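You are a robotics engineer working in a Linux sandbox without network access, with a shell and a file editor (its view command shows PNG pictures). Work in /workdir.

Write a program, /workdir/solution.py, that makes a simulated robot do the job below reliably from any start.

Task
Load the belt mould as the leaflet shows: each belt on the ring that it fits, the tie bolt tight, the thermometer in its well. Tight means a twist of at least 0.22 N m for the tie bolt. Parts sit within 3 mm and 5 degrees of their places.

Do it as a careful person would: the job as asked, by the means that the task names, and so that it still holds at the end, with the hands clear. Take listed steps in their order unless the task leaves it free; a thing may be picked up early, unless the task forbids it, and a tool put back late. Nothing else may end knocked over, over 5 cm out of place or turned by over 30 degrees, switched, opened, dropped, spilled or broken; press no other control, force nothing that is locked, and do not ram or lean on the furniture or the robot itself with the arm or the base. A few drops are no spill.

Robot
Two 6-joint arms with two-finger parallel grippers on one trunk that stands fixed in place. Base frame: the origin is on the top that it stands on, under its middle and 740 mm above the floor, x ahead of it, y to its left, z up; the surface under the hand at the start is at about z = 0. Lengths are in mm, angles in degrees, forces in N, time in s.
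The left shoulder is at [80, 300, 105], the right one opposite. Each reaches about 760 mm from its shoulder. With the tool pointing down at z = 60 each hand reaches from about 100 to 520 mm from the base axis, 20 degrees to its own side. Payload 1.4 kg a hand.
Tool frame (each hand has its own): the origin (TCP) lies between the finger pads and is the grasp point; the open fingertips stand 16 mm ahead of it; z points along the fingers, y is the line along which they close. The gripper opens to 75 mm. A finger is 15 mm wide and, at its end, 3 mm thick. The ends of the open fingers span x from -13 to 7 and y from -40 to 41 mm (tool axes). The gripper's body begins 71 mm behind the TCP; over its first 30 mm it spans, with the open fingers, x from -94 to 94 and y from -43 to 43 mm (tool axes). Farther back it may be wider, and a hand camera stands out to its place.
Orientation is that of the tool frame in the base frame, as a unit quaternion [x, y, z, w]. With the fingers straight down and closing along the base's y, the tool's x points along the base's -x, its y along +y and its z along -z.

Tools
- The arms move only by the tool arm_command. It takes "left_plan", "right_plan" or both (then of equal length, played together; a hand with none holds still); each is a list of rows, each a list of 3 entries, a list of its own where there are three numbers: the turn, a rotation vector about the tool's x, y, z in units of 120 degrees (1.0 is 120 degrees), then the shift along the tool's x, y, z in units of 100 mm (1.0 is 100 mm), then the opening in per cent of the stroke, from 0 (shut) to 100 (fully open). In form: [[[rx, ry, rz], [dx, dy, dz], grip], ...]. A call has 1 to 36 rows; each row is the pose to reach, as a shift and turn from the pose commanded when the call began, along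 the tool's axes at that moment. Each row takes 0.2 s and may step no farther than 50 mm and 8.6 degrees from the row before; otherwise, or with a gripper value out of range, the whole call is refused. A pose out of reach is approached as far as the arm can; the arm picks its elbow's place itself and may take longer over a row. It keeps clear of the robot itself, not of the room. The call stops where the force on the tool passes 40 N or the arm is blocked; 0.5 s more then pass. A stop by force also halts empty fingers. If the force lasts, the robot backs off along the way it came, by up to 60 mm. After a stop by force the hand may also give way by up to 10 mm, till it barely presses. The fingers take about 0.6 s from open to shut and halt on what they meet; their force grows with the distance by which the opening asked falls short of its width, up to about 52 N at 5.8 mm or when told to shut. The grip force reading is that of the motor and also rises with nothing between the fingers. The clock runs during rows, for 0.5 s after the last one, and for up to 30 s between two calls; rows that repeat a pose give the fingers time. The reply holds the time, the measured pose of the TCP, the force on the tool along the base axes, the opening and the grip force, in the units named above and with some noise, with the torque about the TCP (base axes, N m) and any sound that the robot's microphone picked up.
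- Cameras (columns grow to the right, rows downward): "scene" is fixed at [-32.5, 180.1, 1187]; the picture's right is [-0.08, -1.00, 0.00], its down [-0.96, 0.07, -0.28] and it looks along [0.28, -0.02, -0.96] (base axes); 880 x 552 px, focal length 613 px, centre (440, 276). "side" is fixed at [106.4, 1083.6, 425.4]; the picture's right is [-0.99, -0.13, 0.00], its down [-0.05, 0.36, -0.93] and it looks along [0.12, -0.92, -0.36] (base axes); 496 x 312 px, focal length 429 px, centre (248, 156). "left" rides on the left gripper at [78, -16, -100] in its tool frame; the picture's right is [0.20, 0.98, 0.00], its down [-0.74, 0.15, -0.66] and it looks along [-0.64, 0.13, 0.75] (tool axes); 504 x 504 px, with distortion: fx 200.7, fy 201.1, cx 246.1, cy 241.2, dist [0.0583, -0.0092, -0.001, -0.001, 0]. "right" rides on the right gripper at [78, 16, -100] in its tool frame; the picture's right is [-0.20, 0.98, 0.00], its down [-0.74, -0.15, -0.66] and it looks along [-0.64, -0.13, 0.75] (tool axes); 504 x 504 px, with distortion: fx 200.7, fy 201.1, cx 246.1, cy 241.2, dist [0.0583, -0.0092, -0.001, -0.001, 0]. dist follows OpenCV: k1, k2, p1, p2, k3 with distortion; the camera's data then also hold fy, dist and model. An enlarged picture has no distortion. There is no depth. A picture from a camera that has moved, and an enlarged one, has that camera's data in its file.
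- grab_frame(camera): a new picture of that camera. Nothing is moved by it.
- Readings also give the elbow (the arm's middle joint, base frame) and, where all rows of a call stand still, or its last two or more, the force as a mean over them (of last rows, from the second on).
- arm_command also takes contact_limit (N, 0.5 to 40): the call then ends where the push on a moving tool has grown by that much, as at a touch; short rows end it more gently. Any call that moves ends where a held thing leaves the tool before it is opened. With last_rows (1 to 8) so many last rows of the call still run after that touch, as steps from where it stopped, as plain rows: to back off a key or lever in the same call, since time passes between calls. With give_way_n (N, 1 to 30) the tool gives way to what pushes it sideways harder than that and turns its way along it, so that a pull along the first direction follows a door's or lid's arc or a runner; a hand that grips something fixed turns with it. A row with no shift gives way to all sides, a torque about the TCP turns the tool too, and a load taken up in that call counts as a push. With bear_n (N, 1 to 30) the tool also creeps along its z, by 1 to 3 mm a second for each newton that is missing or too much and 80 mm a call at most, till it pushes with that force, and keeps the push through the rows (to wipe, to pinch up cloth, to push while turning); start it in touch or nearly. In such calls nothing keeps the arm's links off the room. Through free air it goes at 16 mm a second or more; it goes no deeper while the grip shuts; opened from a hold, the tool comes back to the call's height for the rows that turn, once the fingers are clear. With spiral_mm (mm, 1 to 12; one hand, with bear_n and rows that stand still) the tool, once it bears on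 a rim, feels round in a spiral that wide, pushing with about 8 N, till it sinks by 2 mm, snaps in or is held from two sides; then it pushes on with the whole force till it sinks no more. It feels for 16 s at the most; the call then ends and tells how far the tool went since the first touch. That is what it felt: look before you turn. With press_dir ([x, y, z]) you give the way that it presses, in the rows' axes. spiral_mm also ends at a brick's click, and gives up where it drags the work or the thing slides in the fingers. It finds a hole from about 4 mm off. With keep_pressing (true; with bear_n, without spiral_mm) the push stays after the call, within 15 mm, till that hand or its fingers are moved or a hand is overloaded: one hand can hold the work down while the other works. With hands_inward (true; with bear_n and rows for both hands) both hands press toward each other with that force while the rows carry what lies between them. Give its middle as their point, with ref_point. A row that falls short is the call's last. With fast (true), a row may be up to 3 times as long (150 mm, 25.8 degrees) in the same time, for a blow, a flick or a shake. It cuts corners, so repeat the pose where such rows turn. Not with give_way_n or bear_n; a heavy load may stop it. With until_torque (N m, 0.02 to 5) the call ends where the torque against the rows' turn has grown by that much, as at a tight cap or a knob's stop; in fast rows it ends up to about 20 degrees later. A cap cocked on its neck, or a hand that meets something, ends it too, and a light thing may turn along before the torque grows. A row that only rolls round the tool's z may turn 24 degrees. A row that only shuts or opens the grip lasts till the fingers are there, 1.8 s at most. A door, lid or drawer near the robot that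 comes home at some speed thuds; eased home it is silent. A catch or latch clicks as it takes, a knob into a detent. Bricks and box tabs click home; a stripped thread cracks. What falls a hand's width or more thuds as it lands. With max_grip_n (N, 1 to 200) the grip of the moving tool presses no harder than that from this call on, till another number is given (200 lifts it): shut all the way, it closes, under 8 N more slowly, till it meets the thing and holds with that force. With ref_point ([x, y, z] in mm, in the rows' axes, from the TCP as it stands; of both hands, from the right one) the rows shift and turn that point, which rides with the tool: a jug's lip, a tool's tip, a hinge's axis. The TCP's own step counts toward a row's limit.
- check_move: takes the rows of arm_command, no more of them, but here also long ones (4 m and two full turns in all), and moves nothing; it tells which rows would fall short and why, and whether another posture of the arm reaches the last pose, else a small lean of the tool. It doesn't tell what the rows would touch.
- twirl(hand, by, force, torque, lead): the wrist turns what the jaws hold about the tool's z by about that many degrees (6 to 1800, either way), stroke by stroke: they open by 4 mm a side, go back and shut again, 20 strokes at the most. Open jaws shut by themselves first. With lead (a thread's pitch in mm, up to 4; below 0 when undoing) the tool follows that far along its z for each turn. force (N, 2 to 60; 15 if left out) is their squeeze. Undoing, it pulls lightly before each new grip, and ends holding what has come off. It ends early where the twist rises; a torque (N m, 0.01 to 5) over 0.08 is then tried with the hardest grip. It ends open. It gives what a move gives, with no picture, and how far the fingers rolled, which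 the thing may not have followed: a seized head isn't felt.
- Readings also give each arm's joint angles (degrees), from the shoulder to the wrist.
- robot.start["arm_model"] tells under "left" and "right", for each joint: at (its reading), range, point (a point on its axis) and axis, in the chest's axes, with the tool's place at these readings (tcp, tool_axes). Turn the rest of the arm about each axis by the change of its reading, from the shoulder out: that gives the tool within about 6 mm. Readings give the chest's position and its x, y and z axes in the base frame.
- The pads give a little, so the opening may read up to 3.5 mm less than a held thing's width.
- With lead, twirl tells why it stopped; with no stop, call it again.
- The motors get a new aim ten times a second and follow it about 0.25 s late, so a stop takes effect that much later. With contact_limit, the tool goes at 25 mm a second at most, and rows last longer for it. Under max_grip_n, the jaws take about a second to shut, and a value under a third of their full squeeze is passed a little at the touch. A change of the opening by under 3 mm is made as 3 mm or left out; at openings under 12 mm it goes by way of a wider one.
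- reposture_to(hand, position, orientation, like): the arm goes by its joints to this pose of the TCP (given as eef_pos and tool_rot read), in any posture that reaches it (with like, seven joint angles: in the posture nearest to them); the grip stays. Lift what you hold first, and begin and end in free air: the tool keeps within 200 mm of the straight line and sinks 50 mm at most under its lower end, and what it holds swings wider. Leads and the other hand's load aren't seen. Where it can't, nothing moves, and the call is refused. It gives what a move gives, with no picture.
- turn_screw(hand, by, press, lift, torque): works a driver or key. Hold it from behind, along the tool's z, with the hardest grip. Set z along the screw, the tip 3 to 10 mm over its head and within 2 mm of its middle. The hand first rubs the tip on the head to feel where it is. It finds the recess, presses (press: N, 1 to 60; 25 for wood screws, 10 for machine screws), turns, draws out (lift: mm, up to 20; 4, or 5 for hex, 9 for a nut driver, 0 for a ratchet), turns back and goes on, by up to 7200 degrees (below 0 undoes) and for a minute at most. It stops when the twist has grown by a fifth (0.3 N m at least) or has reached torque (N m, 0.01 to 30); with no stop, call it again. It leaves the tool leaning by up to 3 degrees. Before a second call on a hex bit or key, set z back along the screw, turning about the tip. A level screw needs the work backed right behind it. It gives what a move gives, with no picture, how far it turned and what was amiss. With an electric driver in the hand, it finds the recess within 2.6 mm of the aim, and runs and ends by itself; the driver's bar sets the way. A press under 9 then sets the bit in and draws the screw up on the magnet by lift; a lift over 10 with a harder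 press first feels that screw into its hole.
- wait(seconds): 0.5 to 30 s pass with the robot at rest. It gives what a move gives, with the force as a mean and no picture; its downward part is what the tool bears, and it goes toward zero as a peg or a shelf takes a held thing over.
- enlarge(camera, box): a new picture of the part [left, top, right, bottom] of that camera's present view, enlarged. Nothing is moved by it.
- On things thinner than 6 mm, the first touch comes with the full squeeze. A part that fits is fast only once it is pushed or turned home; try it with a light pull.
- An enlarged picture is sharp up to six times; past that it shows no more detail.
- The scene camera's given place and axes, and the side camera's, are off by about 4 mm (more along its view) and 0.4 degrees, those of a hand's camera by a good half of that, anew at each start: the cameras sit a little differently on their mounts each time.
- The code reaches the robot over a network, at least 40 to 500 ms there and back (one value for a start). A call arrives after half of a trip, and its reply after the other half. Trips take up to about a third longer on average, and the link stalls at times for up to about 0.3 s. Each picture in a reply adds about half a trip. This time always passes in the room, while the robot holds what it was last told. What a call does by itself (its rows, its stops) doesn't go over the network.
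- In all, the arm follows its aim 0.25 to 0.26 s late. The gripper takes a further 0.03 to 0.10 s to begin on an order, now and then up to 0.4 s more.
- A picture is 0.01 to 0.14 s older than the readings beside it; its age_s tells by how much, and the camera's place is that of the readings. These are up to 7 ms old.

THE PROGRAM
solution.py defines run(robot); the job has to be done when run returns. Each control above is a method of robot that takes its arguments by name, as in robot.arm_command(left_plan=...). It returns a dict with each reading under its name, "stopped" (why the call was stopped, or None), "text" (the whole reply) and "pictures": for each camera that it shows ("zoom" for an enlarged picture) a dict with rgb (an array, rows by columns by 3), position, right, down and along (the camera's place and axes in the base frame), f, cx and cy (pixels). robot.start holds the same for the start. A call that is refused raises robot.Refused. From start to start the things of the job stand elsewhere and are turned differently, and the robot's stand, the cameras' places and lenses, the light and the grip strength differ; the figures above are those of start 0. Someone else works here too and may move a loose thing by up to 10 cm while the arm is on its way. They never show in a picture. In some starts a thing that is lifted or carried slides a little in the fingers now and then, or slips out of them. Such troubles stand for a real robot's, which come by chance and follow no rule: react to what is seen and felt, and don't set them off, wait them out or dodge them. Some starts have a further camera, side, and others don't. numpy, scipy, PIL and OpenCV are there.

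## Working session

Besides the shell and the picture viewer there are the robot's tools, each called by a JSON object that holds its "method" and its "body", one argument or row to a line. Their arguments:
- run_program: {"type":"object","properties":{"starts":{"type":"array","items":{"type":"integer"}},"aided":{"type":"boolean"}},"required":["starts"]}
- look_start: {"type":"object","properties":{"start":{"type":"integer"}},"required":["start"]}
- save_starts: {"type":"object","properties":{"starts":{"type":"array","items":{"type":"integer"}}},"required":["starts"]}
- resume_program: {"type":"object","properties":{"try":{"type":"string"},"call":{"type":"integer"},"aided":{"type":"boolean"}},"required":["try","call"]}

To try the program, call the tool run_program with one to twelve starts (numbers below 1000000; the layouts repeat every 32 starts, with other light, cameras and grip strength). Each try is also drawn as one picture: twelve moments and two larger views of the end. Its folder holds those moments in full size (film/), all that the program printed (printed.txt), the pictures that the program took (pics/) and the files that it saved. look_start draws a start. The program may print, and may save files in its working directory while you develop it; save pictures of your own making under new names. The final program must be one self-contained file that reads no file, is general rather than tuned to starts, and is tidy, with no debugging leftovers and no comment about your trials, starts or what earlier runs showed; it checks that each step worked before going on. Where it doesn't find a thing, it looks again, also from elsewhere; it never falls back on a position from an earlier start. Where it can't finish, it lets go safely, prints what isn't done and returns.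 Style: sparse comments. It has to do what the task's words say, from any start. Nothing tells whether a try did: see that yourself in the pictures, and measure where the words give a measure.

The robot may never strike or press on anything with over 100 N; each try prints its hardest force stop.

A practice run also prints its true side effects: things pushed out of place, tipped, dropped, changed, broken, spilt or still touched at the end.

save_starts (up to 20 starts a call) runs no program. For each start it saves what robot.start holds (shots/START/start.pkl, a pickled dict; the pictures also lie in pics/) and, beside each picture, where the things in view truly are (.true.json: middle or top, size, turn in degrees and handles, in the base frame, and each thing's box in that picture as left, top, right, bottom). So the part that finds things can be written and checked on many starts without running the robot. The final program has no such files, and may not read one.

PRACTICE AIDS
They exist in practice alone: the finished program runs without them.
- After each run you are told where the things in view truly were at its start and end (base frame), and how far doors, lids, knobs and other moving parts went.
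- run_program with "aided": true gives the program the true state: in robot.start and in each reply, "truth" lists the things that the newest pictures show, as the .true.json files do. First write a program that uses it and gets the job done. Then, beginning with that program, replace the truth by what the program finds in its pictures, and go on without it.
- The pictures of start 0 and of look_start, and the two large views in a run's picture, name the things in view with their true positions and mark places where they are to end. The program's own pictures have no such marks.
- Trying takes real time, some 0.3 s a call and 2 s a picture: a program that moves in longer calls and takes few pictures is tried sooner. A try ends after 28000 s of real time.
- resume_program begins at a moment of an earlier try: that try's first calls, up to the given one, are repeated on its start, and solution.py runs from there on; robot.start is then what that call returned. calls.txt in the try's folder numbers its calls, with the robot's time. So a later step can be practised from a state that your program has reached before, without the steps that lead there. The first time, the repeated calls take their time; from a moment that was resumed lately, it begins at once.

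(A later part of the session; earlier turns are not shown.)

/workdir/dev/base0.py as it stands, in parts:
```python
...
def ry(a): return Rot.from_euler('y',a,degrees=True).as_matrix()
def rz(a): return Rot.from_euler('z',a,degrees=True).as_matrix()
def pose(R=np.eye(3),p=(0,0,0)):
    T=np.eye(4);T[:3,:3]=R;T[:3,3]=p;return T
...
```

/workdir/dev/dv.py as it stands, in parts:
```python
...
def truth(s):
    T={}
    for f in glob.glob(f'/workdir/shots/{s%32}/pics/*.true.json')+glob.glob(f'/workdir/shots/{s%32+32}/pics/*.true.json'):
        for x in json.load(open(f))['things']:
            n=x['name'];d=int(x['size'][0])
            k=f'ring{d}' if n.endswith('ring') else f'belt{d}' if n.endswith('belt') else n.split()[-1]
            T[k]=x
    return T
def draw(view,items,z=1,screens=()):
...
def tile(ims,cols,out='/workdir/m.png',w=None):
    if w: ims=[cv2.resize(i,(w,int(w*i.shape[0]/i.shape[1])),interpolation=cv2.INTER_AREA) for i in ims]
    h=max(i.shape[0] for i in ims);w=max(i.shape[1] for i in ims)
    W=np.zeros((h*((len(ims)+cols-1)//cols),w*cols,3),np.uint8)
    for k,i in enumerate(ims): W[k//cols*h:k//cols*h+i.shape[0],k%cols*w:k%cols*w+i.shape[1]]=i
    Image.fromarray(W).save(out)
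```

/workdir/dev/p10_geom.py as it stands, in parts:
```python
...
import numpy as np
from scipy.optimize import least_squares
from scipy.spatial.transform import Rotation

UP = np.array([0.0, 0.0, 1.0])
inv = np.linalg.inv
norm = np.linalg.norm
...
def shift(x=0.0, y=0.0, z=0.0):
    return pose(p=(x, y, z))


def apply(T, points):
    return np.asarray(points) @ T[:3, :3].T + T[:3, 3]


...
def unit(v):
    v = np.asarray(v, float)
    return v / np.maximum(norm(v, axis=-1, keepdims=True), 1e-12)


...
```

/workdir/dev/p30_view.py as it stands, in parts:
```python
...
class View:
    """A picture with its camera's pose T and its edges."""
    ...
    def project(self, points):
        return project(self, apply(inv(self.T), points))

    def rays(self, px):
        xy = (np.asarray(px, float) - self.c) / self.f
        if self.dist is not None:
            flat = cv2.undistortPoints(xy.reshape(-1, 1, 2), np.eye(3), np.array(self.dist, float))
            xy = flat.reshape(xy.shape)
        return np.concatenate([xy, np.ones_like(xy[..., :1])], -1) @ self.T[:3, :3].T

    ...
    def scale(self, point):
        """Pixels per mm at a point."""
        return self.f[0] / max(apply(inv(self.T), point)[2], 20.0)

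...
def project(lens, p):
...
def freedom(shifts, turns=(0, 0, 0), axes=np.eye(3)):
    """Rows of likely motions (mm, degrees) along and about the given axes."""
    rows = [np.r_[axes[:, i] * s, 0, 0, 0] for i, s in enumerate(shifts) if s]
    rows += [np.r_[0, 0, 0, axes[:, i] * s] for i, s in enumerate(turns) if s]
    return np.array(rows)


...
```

{"method": "run_program", "body": {
  "starts": [32,2]
}}

```text
start 32: the program ran to its end; ended at 340 s after 190 calls; force stops 0; side effects: none; picture: runs/008_start32/film.png
truly, at the start (base frame, mm): largest mould ring middle [167.0, 234.0, 13.0], turned -67.0 degrees; uncured belt middle [151.0, 83.0, 6.0], turned -8.0 degrees; large mould ring middle [423.0, 148.0, 13.0], turned -117.0 degrees; uncured belt middle [555.0, -265.0, 6.0], turned 108.0 degrees; medium mould ring middle [320.0, 329.0, 13.0], turned -162.0 degrees; uncured belt middle [462.0, -383.0, 6.0], turned 103.0 degrees; small mould ring middle [383.0, 523.0, 13.0], turned 25.0 degrees; uncured belt middle [411.0, 18.0, 6.0], turned 110.0 degrees; smallest mould ring middle [172.0, 412.0, 13.0], turned -86.0 degrees; uncured belt middle [321.0, -124.0, 6.0], turned 156.0 degrees; mould cover middle [476.0, 253.0, 10.0], turned 76.0 degrees; thrust collar middle [486.0, -29.0, 8.0], turned 46.0 degrees; dial thermometer middle [606.0, -382.0, 34.0], turned -117.0 degrees; tie bolt middle [301.0, -312.0, 12.0], turned 32.0 degrees; bolt holder middle [455.0, -230.0, 45.0], turned -90.0 degrees; mould base middle [305.0, 100.0, 24.0], turned -90.0 degrees
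truly, at the end (base frame, mm): largest mould ring middle [167.0, 234.0, 13.0], turned -67.0 degrees; uncured belt middle [151.0, 83.0, 6.0], turned -8.0 degrees; large mould ring middle [423.0, 148.0, 13.0], turned -117.0 degrees; uncured belt middle [555.0, -265.0, 6.0], turned 108.0 degrees; medium mould ring middle [320.0, 329.0, 13.0], turned -162.0 degrees; uncured belt middle [462.0, -383.0, 6.0], turned 103.0 degrees; small mould ring middle [383.0, 523.0, 13.0], turned 25.0 degrees; uncured belt middle [411.0, 18.0, 6.0], turned 110.0 degrees; smallest mould ring middle [172.0, 412.0, 13.0], turned -86.0 degrees; uncured belt middle [321.0, -124.0, 6.0], turned 156.0 degrees; mould cover middle [476.0, 253.0, 10.0], turned 76.0 degrees; thrust collar middle [486.0, -29.0, 8.0], turned 46.0 degrees; dial thermometer middle [606.0, -382.0, 34.0], turned -117.0 degrees; tie bolt middle [301.0, -312.0, 12.0], turned 32.0 degrees; mould base middle [305.0, 100.0, 24.0], turned -90.0 degrees; bolt holder middle [455.0, -230.0, 45.0], turned -90.0 degrees
b1.5 6 [-2.3 -1.4 -0.2] [0.53 0.27 0.86]
b1.5 1 [-1.9 -1.6 -0.5] [0.28 0.66 0.28]
b1.5 2 [0.1 0.1 0.3] [0.68 0.18 0.33]
b3 6 [-0.9 -1.2  1.4] [0.46 0.62 0.41]
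b3 1 [-0.7 -1.9  0.8] [0.16 0.25 0.11]
b3 2 [1.1 0.1 0.5] [0.51 0.32 0.14]
b3fast 6 [-1.3 -1.   0.8] [0.25 0.15 0.58]
b3fast 1 [-0.2 -2.2  1.3] [0.1  0.33 0.07]
b3fast 2 [1.2 0.2 1.1] [0.52 0.31 0.15]
b2slow 6 [-0.6 -0.8  0.4] [0.23 0.29 0.4 ]
b2slow 1 [-1.  -1.8  0.3] [0.06 0.37 0.11]
b2slow 2 [1.4 0.9 0.6] [0.57 0.15 0.13]
b4 6 [-0.9 -0.8  0.7] [0.54 0.18 0.26]
b4 1 [-1.1 -1.5  0.4] [0.13 0.32 0.2 ]
b4 2 [1.  0.3 0.9] [0.5  0.25 0.12]
dith 6 [-0.3 -0.3 -0.9] [0.25 0.29 0.3 ]
dith 1 [0.1 0.1 0.4] [0.11 0.19 0.09]
dith 2 [ 0.3 -0.2  0.5] [0.32 0.22 0.07]
dith2 6 [-0.  -0.3 -0.5] [0.79 0.39 0.85]
dith2 1 [ 0.4 -0.3 -0.2] [0.08 0.25 0.14]
dith2 2 [ 0.5 -1.1  0. ] [0.34 0.34 0.08]
over 6 [-0.7 -1.6  1.2] [0.21 0.36 0.26]
over 1 [ 0.4 -1.4  2. ] [0.06 0.29 0.1 ]
over 2 [ 0.2 -0.5  1.1] [0.59 0.13 0.12]
over2 6 [ 0.1 -1.   1.1] [0.26 0.3  0.15]
over2 1 [-0.2 -1.5  0.4] [0.14 0.43 0.11]
over2 2 [-0.  -1.   0.8] [0.37 0.24 0.16]

start 2: the program ran to its end; ended at 375 s after 190 calls; force stops 0; side effects: none; picture: runs/008_start2/film.png
truly, at the start (base frame, mm): largest mould ring middle [439.0, 178.0, 13.0], turned 179.0 degrees; uncured belt middle [107.0, -119.0, 6.0], turned 86.0 degrees; large mould ring middle [436.0, -93.0, 13.0], turned -164.0 degrees; uncured belt middle [242.0, -155.0, 6.0], turned 60.0 degrees; medium mould ring middle [322.0, 315.0, 13.0], turned 119.0 degrees; uncured belt middle [436.0, -175.0, 6.0], turned -86.0 degrees; small mould ring middle [239.0, 383.0, 13.0], turned 59.0 degrees; uncured belt middle [330.0, -262.0, 6.0], turned -97.0 degrees; smallest mould ring middle [111.0, 8.0, 13.0], turned -125.0 degrees; uncured belt middle [218.0, -319.0, 6.0], turned -81.0 degrees; mould cover middle [435.0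, 93.0, 10.0], turned -131.0 degrees; thrust collar middle [360.0, 186.0, 8.0], turned 143.0 degrees; dial thermometer middle [255.0, -204.0, 34.0], turned -54.0 degrees; tie bolt middle [548.0, -371.0, 12.0], turned 31.0 degrees; bolt holder middle [455.0, -330.0, 45.0], turned -90.0 degrees; mould base middle [305.0, 0.0, 24.0], turned -90.0 degrees
truly, at the end (base frame, mm): largest mould ring middle [439.0, 178.0, 13.0], turned 179.0 degrees; uncured belt middle [107.0, -119.0, 6.0], turned 86.0 degrees; large mould ring middle [436.0, -93.0, 13.0], turned -164.0 degrees; uncured belt middle [242.0, -155.0, 6.0], turned 60.0 degrees; medium mould ring middle [322.0, 315.0, 13.0], turned 119.0 degrees; uncured belt middle [436.0, -175.0, 6.0], turned -86.0 degrees; small mould ring middle [239.0, 383.0, 13.0], turned 59.0 degrees; uncured belt middle [330.0, -262.0, 6.0], turned -97.0 degrees; smallest mould ring middle [111.0, 8.0, 13.0], turned -125.0 degrees; uncured belt middle [218.0, -319.0, 6.0], turned -81.0 degrees; mould cover middle [435.0, 93.0, 10.0], turned -131.0 degrees; thrust collar middle [360.0, 186.0, 8.0], turned 143.0 degrees; dial thermometer middle [255.0, -204.0, 34.0], turned -54.0 degrees; tie bolt middle [548.0, -371.0, 12.0], turned 31.0 degrees; bolt holder middle [455.0, -330.0, 45.0], turned -90.0 degrees; mould base middle [305.0, 0.0, 24.0], turned -90.0 degrees
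b1.5 6 [-1.6 -1.7  0.1] [0.54 0.32 0.55]
b1.5 1 [-1.3 -2.9  0. ] [0.17 0.64 0.09]
b1.5 2 [0.9 0.2 0.7] [0.87 0.25 0.45]
b3 6 [-0.2 -1.2  1.3] [0.44 0.3  0.4 ]
b3 1 [-0.3 -1.8 -1.1] [0.07 0.59 0.1 ]
b3 2 [ 1.9  0.4 -1. ] [0.87 0.37 0.18]
b3fast 6 [-1.2 -1.2  0.7] [0.52 0.63 0.41]
b3fast 1 [-1.8 -2.1  1.1] [0.11 1.07 0.19]
b3fast 2 [0.9 0.9 0.5] [0.79 0.54 0.2 ]
b2slow 6 [-0.1 -0.9  0.8] [0.5  0.34 0.3 ]
b2slow 1 [ 0.  -2.1  0. ] [0.12 0.15 0.04]
b2slow 2 [2.2 0.4 0.2] [0.72 0.5  0.13]
b4 6 [-0.1 -1.4  1.1] [0.35 0.45 0.67]
b4 1 [-0.2 -1.8  0.3] [0.58 0.83 0.61]
b4 2 [1.1 0.1 0.1] [0.77 0.25 0.24]
dith 6 [-0.1 -0.4 -0.9] [0.42 0.34 0.23]
dith 1 [0.3 0.  0.2] [0.07 0.54 0.13]
dith 2 [-0.   0.2  0.1] [0.19 0.25 0.05]
dith2 6 [-0.2 -0.3 -0.9] [0.14 0.17 0.51]
dith2 1 [-0.3 -0.5 -1.5] [0.13 0.33 0.37]
dith2 2 [ 0.4 -0.9 -0.6] [0.54 0.27 0.27]
over 6 [-0.3 -2.   1.1] [0.41 0.31 0.23]
over 1 [ 0.6 -1.2  1.4] [0.17 0.35 0.09]
over 2 [ 0.6 -0.7  0.3] [0.67 0.27 0.09]
over2 6 [ 0.2 -1.3  0.4] [0.52 0.51 0.54]
over2 1 [-0.2 -1.5  0.6] [0.23 0.3  0.19]
over2 2 [ 0.1 -1.3  0.8] [0.46 0.44 0.12]
```

```bash
cd /workdir
cat > dev/t12.py <<'E'
exec(open('dev/dv.py').read())
im=np.full((900,1500,3),255,np.uint8)
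P=lambda p:(int(750+p[0]),int(480-p[1]))
for s in range(32):
    if s==26: continue
    t=truth(s);b=t.get('base')
    if not b: print(s,'no base');continue
    R=rz(-b['yaw']);loc=lambda p:R@(np.array(p)-b['centre'])
    for k,x in t.items():
        c=loc(x['centre'])
        if k in('leaflet','belting','belts','holder','base'):
            S=np.array(x['size'])/2;q=[c+rz(x['yaw']-b['yaw'])@(S*[i,j,0]) for i,j in((1,1),(-1,1),(-1,-1),(1,-1))]
            cv2.polylines(im,[np.int32([P(a) for a in q])],True,(0,0,255) if k=='holder' else (0,0,0))
        else: cv2.circle(im,P(c),4,(255,0,0) if k=='bolt' else (0,160,0) if k=='thermometer' else (120,120,120),-1)
    for y in(300,-300): cv2.circle(im,P(loc((60,y,0))),8,(200,0,200),1)
    cv2.circle(im,P(loc((0,0,0))),8,(0,200,200),2)
Image.fromarray(im).save('m.png')
L=pickle.load(open('runs/006_start17/log.pkl','rb'))
tile([L[i][3]['rgb'] for i in (16,18,22,17,19,23)],3,'m2.png')
E
python3 dev/t12.py
```

```text
9 no base
13 no base
14 no base
18 no base
```

View /workdir/m.png

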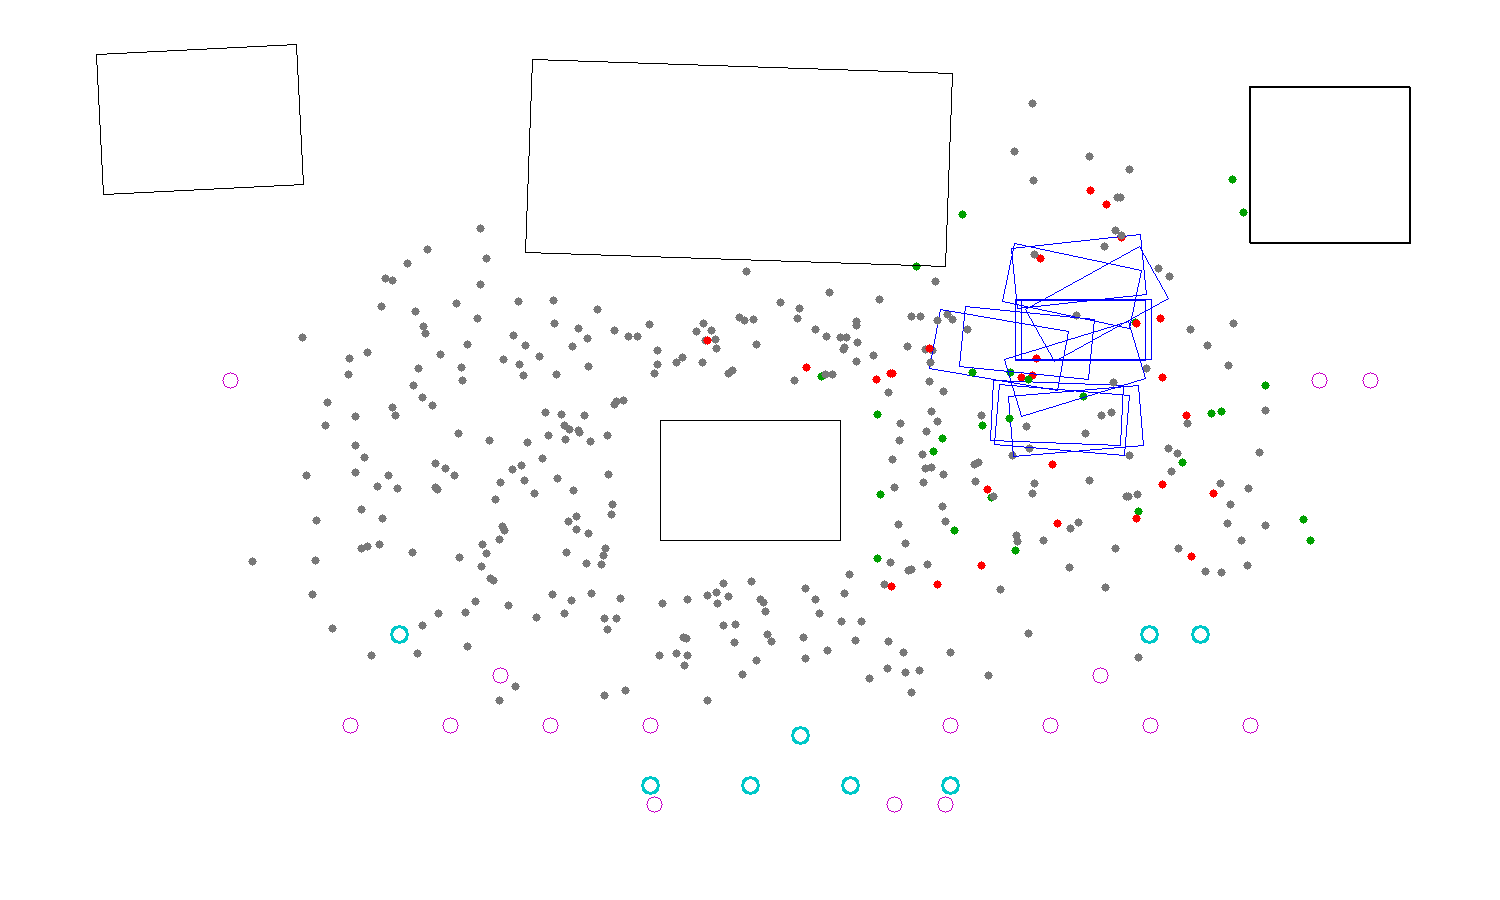

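```bash
cd /workdir; cat > dev/p40_kin.py <<'E'


# ---------------------------------------------------------------- kinematics

SIDES = {'left': 1, 'right': -1}
LOWEST = np.array([-145.0, -85, 5, -85, -85, -114])
HIGHEST = np.array([145.0, 115, 172, 86, 85, 114])
LINKS = [((0, 0, 64), 2), ((20, 0, 41), 1), ((0, 0, 264), 1), ((245, 0, 60), 1), ((74, 0, 0), 2), ((0, 0, 0), 0)]
FLANGE = pose(ry(90), (166.27, 0, -44))


def arm_foot(hand):
    return np.array([60.0, 300.0 * SIDES[hand], 0.0])


def link_frames(hand, q):
    """Frames of the six links and of the tool, for joint angles q of any leading shape."""
    a = np.radians(np.asarray(q, float) - [0, 0, 90, 0, 0, 0])
    frames = [shift(*arm_foot(hand))]
    for j, (offset, axis) in enumerate(LINKS):
        step = np.tile(shift(*offset), a.shape[:-1] + (1, 1))
        u, v = (axis + 1) % 3, (axis + 2) % 3
        step[..., u, u] = step[..., v, v] = np.cos(a[..., j])
        step[..., v, u] = np.sin(a[..., j])
        step[..., u, v] = -step[..., v, u]
        frames.append(frames[-1] @ step)
    return frames[1:] + [frames[-1] @ FLANGE]


def forward(hand, q):
    return link_frames(hand, q)[-1]


def inverse(hand, T):
    """Joint angles for tool poses T of any leading shape; nan where out of reach."""
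    R = T[..., :3, :3]
    x, y, z = np.moveaxis(T[..., :3, 3] - R @ [44, 0, 166.27] - arm_foot(hand) - 105 * UP, -1, 0)
    turn = np.arctan2(y, x)
    radial = np.stack([np.cos(turn), np.sin(turn), 0 * turn], -1)
    across = np.stack([-np.sin(turn), np.cos(turn), 0 * turn], -1)
    sway = np.arcsin(np.clip((R[..., 2] * across).sum(-1), -1, 1))
    pitch = np.arctan2(-R[..., 2, 2], (R[..., 2] * radial).sum(-1))
    roll = np.arctan2((R[..., 0] * across).sum(-1), (R[..., 1] * across).sum(-1))
    u, v = np.hypot(x, y) - 20 - 74 * np.cos(pitch), z + 74 * np.sin(pitch)
    fore = np.hypot(245, 60)
    cosine = (u * u + v * v - 264 ** 2 - fore ** 2) / (2 * 264 * fore)
    bend = np.arccos(np.where(np.abs(cosine) <= 1, cosine, np.nan))
    lean = np.arctan2(u, v) - np.arctan2(fore * np.sin(bend), 264 + fore * cosine)
    elbow = bend + np.arctan2(60, 245)
    return np.degrees(np.stack([turn, lean, elbow, pitch - lean - elbow + np.pi / 2, sway, roll], -1))


def slack(q):
    """Degrees left to the nearest joint limit."""
    return np.nan_to_num(np.minimum(q - LOWEST, HIGHEST - q).min(-1), nan=-99)


def downward(point, yaw, tilt=0.0):
    """A tool pose with the fingers down, leaning by tilt towards the bearing yaw."""
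    return pose(rz(yaw) @ ry(180 - tilt), point)


def beads(a, b, count):
    return np.linspace(a, b, count)


ARM_BALLS = [
    (1, beads((0, 0, 0, 50), (0, 0, 264, 50), 7)),
    (2, beads((55, 0, 55, 40), (245, 0, 60, 42), 5)),
    (3, np.array([(50, 0, 0, 40), (74, 0, 45, 40)])),
    (5, beads((10, 0, 0, 38), (60, 0, 0, 33), 3))]
FINGER_BALLS = np.vstack([
    beads((4, 1.5, 13, 2), (3, 3.5, -14, 4), 6), beads((-5, 1.5, 12, 2), (-30, 4, -17, 4), 7),
    beads((-1, 1.5, 13, 2), (-14, 4, -15, 4), 4),
    beads((-1, 6, -26, 8), (-6, 13, -56, 13), 3), beads((-36, 6, -28, 8), (-54, 13, -56, 13), 3),
    beads((-18, 6, -26, 8), (-30, 13, -56, 13), 3)])


def hand_balls(hand, opening):
    """Balls (x, y, z, radius) that cover the gripper and its camera, in the tool frame."""
    finger = FINGER_BALLS + [0, opening / 2, 0, 0]
    side = -16 * SIDES[hand]
    body = [(x, y, -86, 18) for x in (-76, -50, -22) for y in (-30, 0, 30)]
    camera = beads((80, side, -103, 20), (10, side / 2, -125, 14), 4)
    return np.vstack([finger, finger * [1, -1, 1, 1], body, camera])


def arm_balls(hand, q, carried):
    """Centres and radii of the balls that cover the arm and what rides with its tool."""
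    frames = link_frames(hand, q)
    groups = ARM_BALLS + [(6, carried)]
    centres = [balls[:, :3] @ np.swapaxes(frames[i][..., :3, :3], -1, -2) + frames[i][..., None, :3, 3]
               for i, balls in groups]
    return np.concatenate(centres, -2), np.concatenate([balls[:, 3] for _, balls in groups])
E
cat > dev/t13.py <<'E'
exec(open('dev/dv.py').read())
B={};exec(open('dev/base0.py').read(),B)
rg=np.random.default_rng(0);q=rg.uniform([-90,-20,30,-60,-60,-100],[90,60,120,80,60,100],(5,6))
print(np.abs(inverse('left',forward('left',q))-q).max(), np.abs(B['fk']('left',q[0]*[1,1,1,1,-1,1]+[0,0,0,0,90,0])-forward('left',q[0])).max())
def qs(h,r):
    q=B['joints'](h,r);q[4]=90-q[4];return q
def over(p,r,z=2):
    v=View(p);im=cv2.resize(v.rgb,None,fx=z,fy=z,interpolation=cv2.INTER_CUBIC)
    for h in SIDES:
        C,R=arm_balls(h,qs(h,r),hand_balls(h,r[h+'_gripper_width']))
        for c,k in zip(C,R): cv2.circle(im,tuple(np.int32(v.project(c)*z)),int(k*v.scale(c)*z),(0,255,0),1)
    return im
L=pickle.load(open('runs/006_start17/log.pkl','rb'))
ims=[over(L[i][3],L[i][2]) for i in (16,18,22,19)]
tile(ims,2)
for s in range(32):
    if s==26: continue
    st=pickle.load(open(f'shots/{s}/start.pkl','rb'))
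    a,b=st['left_eef_pos'],st['right_eef_pos']
    if abs(a[0]-397)>15 or abs(b[0]-397)>15 or abs(a[1]-295)>15 or abs(b[1]+295)>15 or abs(a[2]-115)>15: print(s,a,b,qs('left',st),qs('right',st))
E
python3 dev/t13.py
```

```text
1.3500311979441904e-13 4.263256414560601e-14
1 [308.0, 296.1, 114.7] [397.6, -295.1, 119.2] [ -0.6   4.3 102.5  73.2  -0.4  -0.6] [ 0.5 26.3 73.7 81.7  0.5  0.7]
9 [378.7, 409.3, 117.4] [395.3, -295.8, 120.8] [16.6 23.9 77.3 78.9  0.2 17. ] [ 0.4 26.2 73.6 82.3  0.4  0.5]
14 [206.0, 623.1, 108.6] [378.8, -407.6, 119.4] [59.4 22.5 81.4 75.7  0.5 59. ] [-16.6  25.6  74.7  81.4  -0.2 -15.7]
```

View /workdir/m.png

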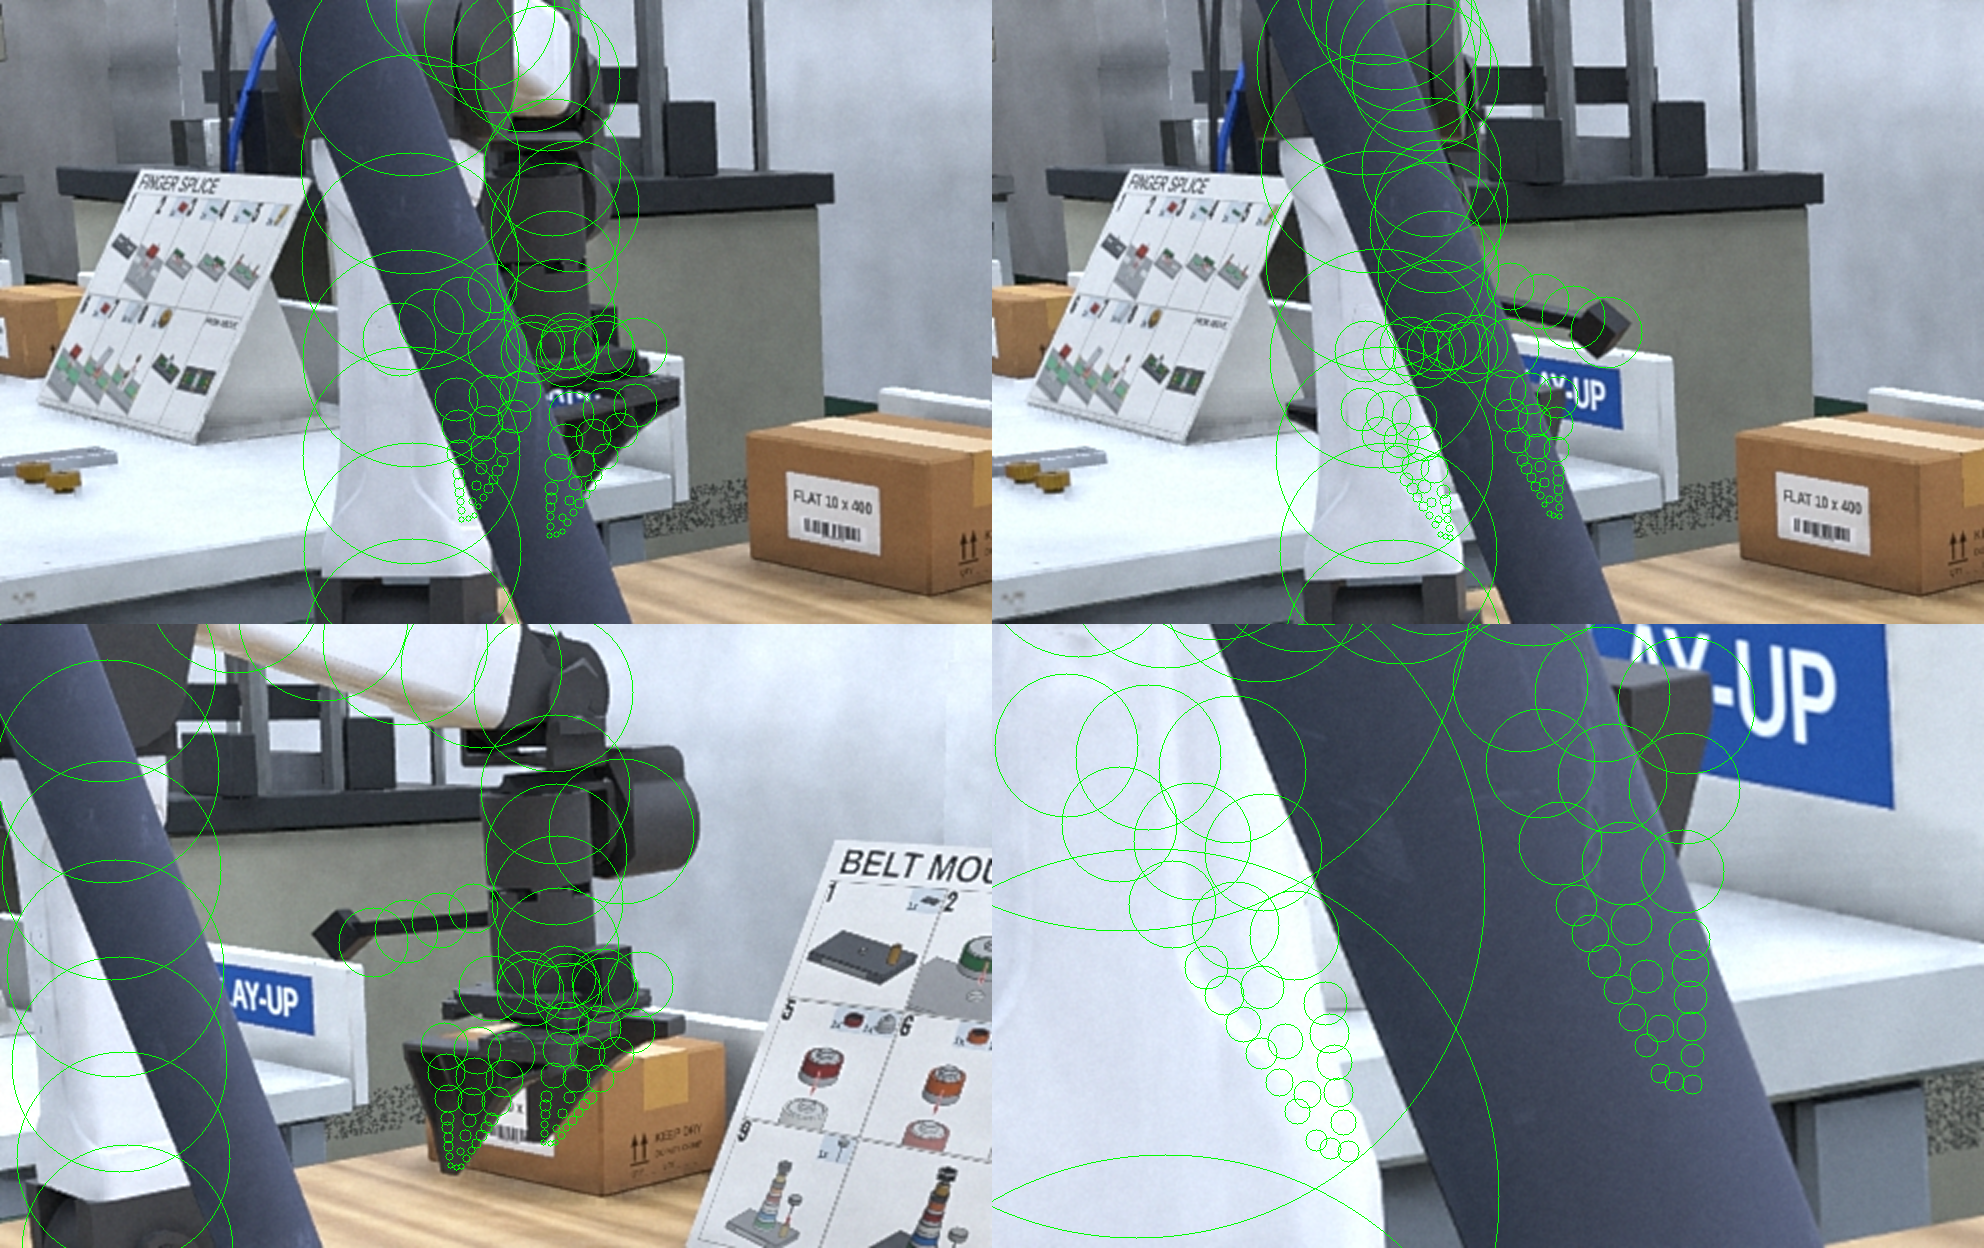

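```bash
cd /workdir; df -h . | tail -1; ls runs/007_start0 runs/007_start0/pics | head -20; head -5 runs/007_start0/calls.txt; python3 - <<'E'
import pickle
L=pickle.load(open('runs/007_start0/log.pkl','rb'));p=L[3][4];print(p['taken'],p['text'][:600])
import re
s=open('dev/p10_geom.py').read()
s=s.replace("from scipy.optimize import least_squares\n","from scipy.optimize import linear_sum_assignment\nfrom scipy.sparse.csgraph import dijkstra\nfrom scipy.spatial import ConvexHull\n")
open('dev/p10_geom.py','w').write(s)
s=open('dev/p40_kin.py').read()
s=s.replace("""    beads((-1, 6, -26, 8), (-6, 13, -56, 13), 3), beads((-36, 6, -28, 8), (-54, 13, -56, 13), 3),
    beads((-18, 6, -26, 8), (-30, 13, -56, 13), 3)])""","""    beads((-1, 6, -26, 8), (-6, 14, -58, 15), 3), beads((-36, 6, -28, 8), (-60, 14, -58, 15), 3),
    beads((-18, 6, -26, 8), (-33, 14, -58, 15), 3)])""").replace("(80, side, -103, 20), (10, side / 2, -125, 14)","(86, side, -108, 21), (10, side / 2, -125, 14)")
open('dev/p40_kin.py','w').write(s)
E
cat > dev/p20_shapes.py <<'E'


# ---------------------------------------------------------------- shapes
# Each shape gives its edges, what it hides from an eye, and its distance from points.

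class Lathe:
    """A solid of revolution about z, from its outline of (radius, height)."""

    def __init__(self, outline, faint=()):
        self.outline = np.array(outline, float)
        self.faint = faint
        self.radius, self.top = self.outline.max(0)
        self.foot = self.outline[:, 1].min()
        self.centre = np.array([0, 0, (self.top + self.foot) / 2])
        self.bound = np.hypot(self.radius, (self.top - self.foot) / 2)
        size = ((self.top - self.foot) * 10 + 5, self.radius * 10 + 5)
        section = np.zeros(np.int32(size), np.uint8)
        cv2.fillPoly(section, [np.int32(np.round((self.outline - [0, self.foot]) * 10 + [0, 2]))], 1)
        self.section = cv2.erode(section, np.ones((3, 3), np.uint8)) > 0

    def inside(self, p):
        r = np.clip(np.hypot(p[..., 0], p[..., 1]) * 10 + 0.5, 0, self.section.shape[1] - 1)
        z = np.clip((p[..., 2] - self.foot) * 10 + 2.5, 0, self.section.shape[0] - 1)
        return self.section[z.astype(int), r.astype(int)]

    def hides(self, points, eye):
        ray = unit(eye - points)
        along = ((self.centre - points) * ray).sum(1)
        half = self.bound ** 2 - norm(points + along[:, None] * ray - self.centre, axis=1) ** 2
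        half = np.sqrt(np.maximum(half, 0))
        near, far = np.maximum(along - half, 0.3), np.minimum(along + half, norm(eye - points, axis=1))
        hidden = np.zeros(len(points), bool)
        i = np.flatnonzero(far > near)
        t = near[i, None] + (far - near)[i, None] * np.linspace(0, 1, 48) ** 1.7
        hidden[i] = self.inside(points[i, None] + t[..., None] * ray[i, None]).any(1)
        return hidden

    def edges(self, eye, step):
        points, tangents = [], []
        facing = np.arctan2(eye[1], eye[0])
        for i, (r, z) in enumerate(self.outline):
            if r > 0 and i not in self.faint:
                a = facing + np.linspace(0, 2 * np.pi, max(12, int(2 * np.pi * r / step)), endpoint=False)
                points.append(np.c_[r * np.cos(a), r * np.sin(a), np.full(len(a), z)])
                tangents.append(np.c_[-np.sin(a), np.cos(a), 0 * a])
            r2, z2 = self.outline[(i + 1) % len(self.outline)]
            if r == r2 and z2 - z > 2 and 0 < r < np.hypot(eye[0], eye[1]):
                h = np.linspace(z, z2, max(2, int((z2 - z) / step)) + 2)[1:-1]
                for a in facing + np.arccos(r / np.hypot(eye[0], eye[1])) * np.array([1, -1]):
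                    points.append(np.c_[np.full(len(h), r * np.cos(a)), np.full(len(h), r * np.sin(a)), h])
                    tangents.append(np.tile(UP, (len(h), 1)))
        return np.vstack(points), np.vstack(tangents)

    def distance(self, p):
        side = np.roll(self.outline, -1, 0) - self.outline
        d = np.stack([np.hypot(p[:, 0], p[:, 1]), p[:, 2]], -1)[:, None] - self.outline
        t = np.clip((d * side).sum(-1) / (side ** 2).sum(-1), 0, 1)
        return norm(d - t[..., None] * side, axis=-1).min(1) * np.where(self.inside(p), -1, 1)


class Hull:
    """A convex solid; its edges are those of the given chains of corners."""

    def __init__(self, corners, chains=()):
        corners = np.array(corners, float)
        self.planes = np.unique(ConvexHull(corners).equations.round(5), axis=0)
        self.lines = [(corners[i], corners[j]) for chain in chains for i, j in zip(chain, chain[1:])]
        self.centre = (corners.min(0) + corners.max(0)) / 2
        self.bound = norm(corners - self.centre, axis=1).max()

    def hides(self, points, eye):
        depth = points @ self.planes[:, :3].T + self.planes[:, 3] + 0.15
        rate = (eye - points) @ self.planes[:, :3].T + 1e-9
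        enter = np.where(rate < 0, -depth / rate, 0).max(1, initial=0)
        leave = np.where(rate > 0, -depth / rate, 1).min(1, initial=1)
        return leave > enter

    def edges(self, eye, step):
        points, tangents = [], []
        for a, b in self.lines:
            t = np.linspace(0.06, 0.94, max(3, int(norm(b - a) / step / 1.5)))[:, None]
            points.append(a + t * (b - a))
            tangents.append(np.tile(unit(b - a), (len(t), 1)))
        return np.vstack(points), np.vstack(tangents)

    def distance(self, p):
        return (p @ self.planes[:, :3].T + self.planes[:, 3]).max(1)


def block(length, width, height, bevel):
    """A box that stands on z = 0, with a bevel round its top."""
    levels = [(bevel, height), (0, height - bevel), (0, min(bevel, 1.0))]
    corners = [(i * (length / 2 - inset), j * (width / 2 - inset), z)
               for inset, z in levels for i, j in ((1, 1), (-1, 1), (-1, -1), (1, -1))]
    return Hull(corners, [(k, k + 1, k + 2, k + 3, k) for k in (0, 4, 8)])


class Body:
    """Shapes fixed to one another."""

    def __init__(self, *members):
        members = [m if isinstance(m, tuple) else (m, np.eye(4)) for m in members]
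        self.members = [(shape, T, inv(T)) for shape, T in members]
        centres = np.array([apply(T, shape.centre) for shape, T in members])
        bounds = np.array([shape.bound for shape, _ in members])
        self.centre = centres[bounds.argmax()]
        self.bound = (norm(centres - self.centre, axis=1) + bounds).max()

    def hides(self, points, eye):
        return np.any([shape.hides(apply(back, points), apply(back, eye)) for shape, _, back in self.members], 0)

    def edges(self, eye, step):
        found = [(shape.edges(apply(back, eye), step), T) for shape, T, back in self.members]
        return np.vstack([apply(T, p) for (p, _), T in found]), np.vstack([t @ T[:3, :3].T for (_, t), T in found])

    def distance(self, p):
        return np.min([shape.distance(apply(back, p)) for shape, _, back in self.members], 0)


def post(radius, foot, top):
    return Lathe([(0, foot), (radius, foot), (radius, top), (0, top)])


def spigot(z):
    return [(9, z), (9, z + 3.2), (7.4, z + 5), (6.25, z + 5), (4.75, z + 3)]


def ring(size):
    r = size / 2
    return Lathe([(4.75, 0), (r, 0.5), (r, 8), (r - 4, 8), (r - 4, 18.75), (r - 5.57, 21)] + spigot(21),
                 faint=(0, 3, 6))


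def belt(size):
    return Lathe([(size / 2 - 3.3, 0), (size / 2, 0), (size / 2, 12), (size / 2 - 3.3, 12)])


def well(radius, foot, top, hole):
    return Lathe([(radius, foot), (radius, top - 1), (radius - 1, top), (hole + 2, top), (hole, top - 3),
                  (hole, foot)], faint=(5,))


WELL_AT = np.array([68.0, 0.0, 48.0])
COVER = Lathe([(4.75, 0), (19, 0.5), (19, 13), (18, 14)] + spigot(14), faint=(0, 4))
COLLAR = Lathe([(4.75, 0), (14, 0.5), (14, 15), (13, 16), (6.75, 16), (4.75, 14)], faint=(0,))
BASE = Body(block(180, 120, 18, 2), Lathe([(4.75, 18)] + spigot(18), faint=(0,)),
            (well(10, 18, 48, 2.5), shift(WELL_AT[0])))
HOLDER = Body(block(130, 60, 12, 1.5), (well(10, 12, 90, 4.75), shift(-35)), (well(10, 12, 42, 2.5), shift(36)))
LEAFLET = Hull([(x, y, z) for y, z in ((-96, 0), (0, 264), (96, 0)) for x in (-210, 210)], [(0, 1, 3, 2, 0)])
ROLL = post(80, 0, 40)
CARTON = block(200, 140, 100, 1)
# The bolt and the thermometer have their origin at the tip and their z towards the head.
BOLT = Lathe([(0, 0), (2.8, 0), (4, 2.5), (4, 144), (10, 144), (11, 145), (11, 154), (19, 154), (19, 170),
              (0, 170)], faint=(4, 6))
THERMOMETER = Lathe([(0, 0), (1.9, 3), (1.9, 50.5), (5.5, 50.5), (5.5, 55.5), (17.5, 55.5), (19, 57), (19, 68),
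                     (0, 68)], faint=(1, 2, 4))
FINGER = Hull([(-33.4, 0.7, -18.8), (-6.5, -0.4, 12.1), (5, 0.2, 14.5), (5.9, 2.6, 13.8), (6.2, 7.3, -13.5),
               (6.5, 0, -13), (6.5, 0, -45), (-55, 0, -45), (-6, 2.6, 12), (-55, 12, -45), (6.3, 12, -30)],
              [(0, 1, 2, 3, 4)])
FINGER_ROOT = Hull([(6.2, 7.3, -13.5), (6.5, 24.5, -55), (6.5, 0, -13.5), (6.5, 0, -71), (6.5, 27, -66),
                    (-33, 0, -19), (-78, 0, -71), (-78, 26, -66), (-33, 7, -19)], [(0, 1)])
PALM = Hull([(x, y, z) for x in (-94, -12) for y in (-52, 52) for z in (-68, -200)])


def fingers(opening):
    mirror = pose(np.diag([1.0, -1.0, 1.0]))
    return Body(*[(shape, M @ shift(0, opening / 2))
                  for shape in (FINGER, FINGER_ROOT) for M in (np.eye(4), mirror)])
E
cat > dev/t14.py <<'E'
exec(open('dev/dv.py').read())
B={};exec(open('dev/base0.py').read(),B)
L=pickle.load(open('runs/006_start17/log.pkl','rb'));ims=[]
for i in (0,4,6,8,1,13):
    tag,h,r,p=L[i];v=View(p);v.T=inv(B['reading'](h,r))@v.told;w=r[h+'_gripper_width']
    f=Fit([v],fingers(w),np.eye(4),freedom((3,3,3),(.25,.25,.25)));print(f.support,f.share,f.T[:3,3],v.T[:3,3])
    im=draw(v,[(fingers(w),f.T)]);g=np.stack(np.meshgrid(np.arange(0,504,3),np.arange(0,504,3)),-1).reshape(-1,2)
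    P=v.eye+v.rays(g)*400;hid=Body(fingers(w),PALM).hides(apply(inv(f.T),P),apply(inv(f.T),v.eye));im[g[hid,1],g[hid,0]]=(0,200,255);ims.append(im)
tile(ims,3)
E
python3 dev/t14.py
```

```text
/dev/vda        252G  2.0G   80G   3% /
runs/007_start0:
calls.txt
film
film.png
log.pkl
pics
printed.txt
solution.py

runs/007_start0/pics:
000_left.json
000_left.png
000_right.json
000_right.png
000_scene.json
000_scene.png
000_side.json
000_side.png
003_left.json
003_left.png
1 1.4 s reposture_to
2 2.8 s arm_command
3 3.2 s grab_frame
4 4.4 s arm_command
5 4.8 s grab_frame
 taken
0.9318181818181818 1.0 [-2.41 -0.4  -1.59] [  78.5   -16.21 -101.38]
0.8809523809523809 1.0 [-2.22 -0.35 -1.44] [  78.49  -16.1  -101.02]
0.75 1.0 [-3.24 -0.07 -2.19] [  78.39  -16.1  -101.02]
0.9090909090909091 1.0 [-1.44 -0.09 -0.89] [  77.97   16.19 -100.54]
0.9852941176470589 0.544 [-2.44 -0.46 -1.1 ] [  78.5   -16.21 -101.48]
0.911504424778761 0.9338842975206612 [-0.79 -0.44 -2.09] [  77.74   16.05 -100.77]
```

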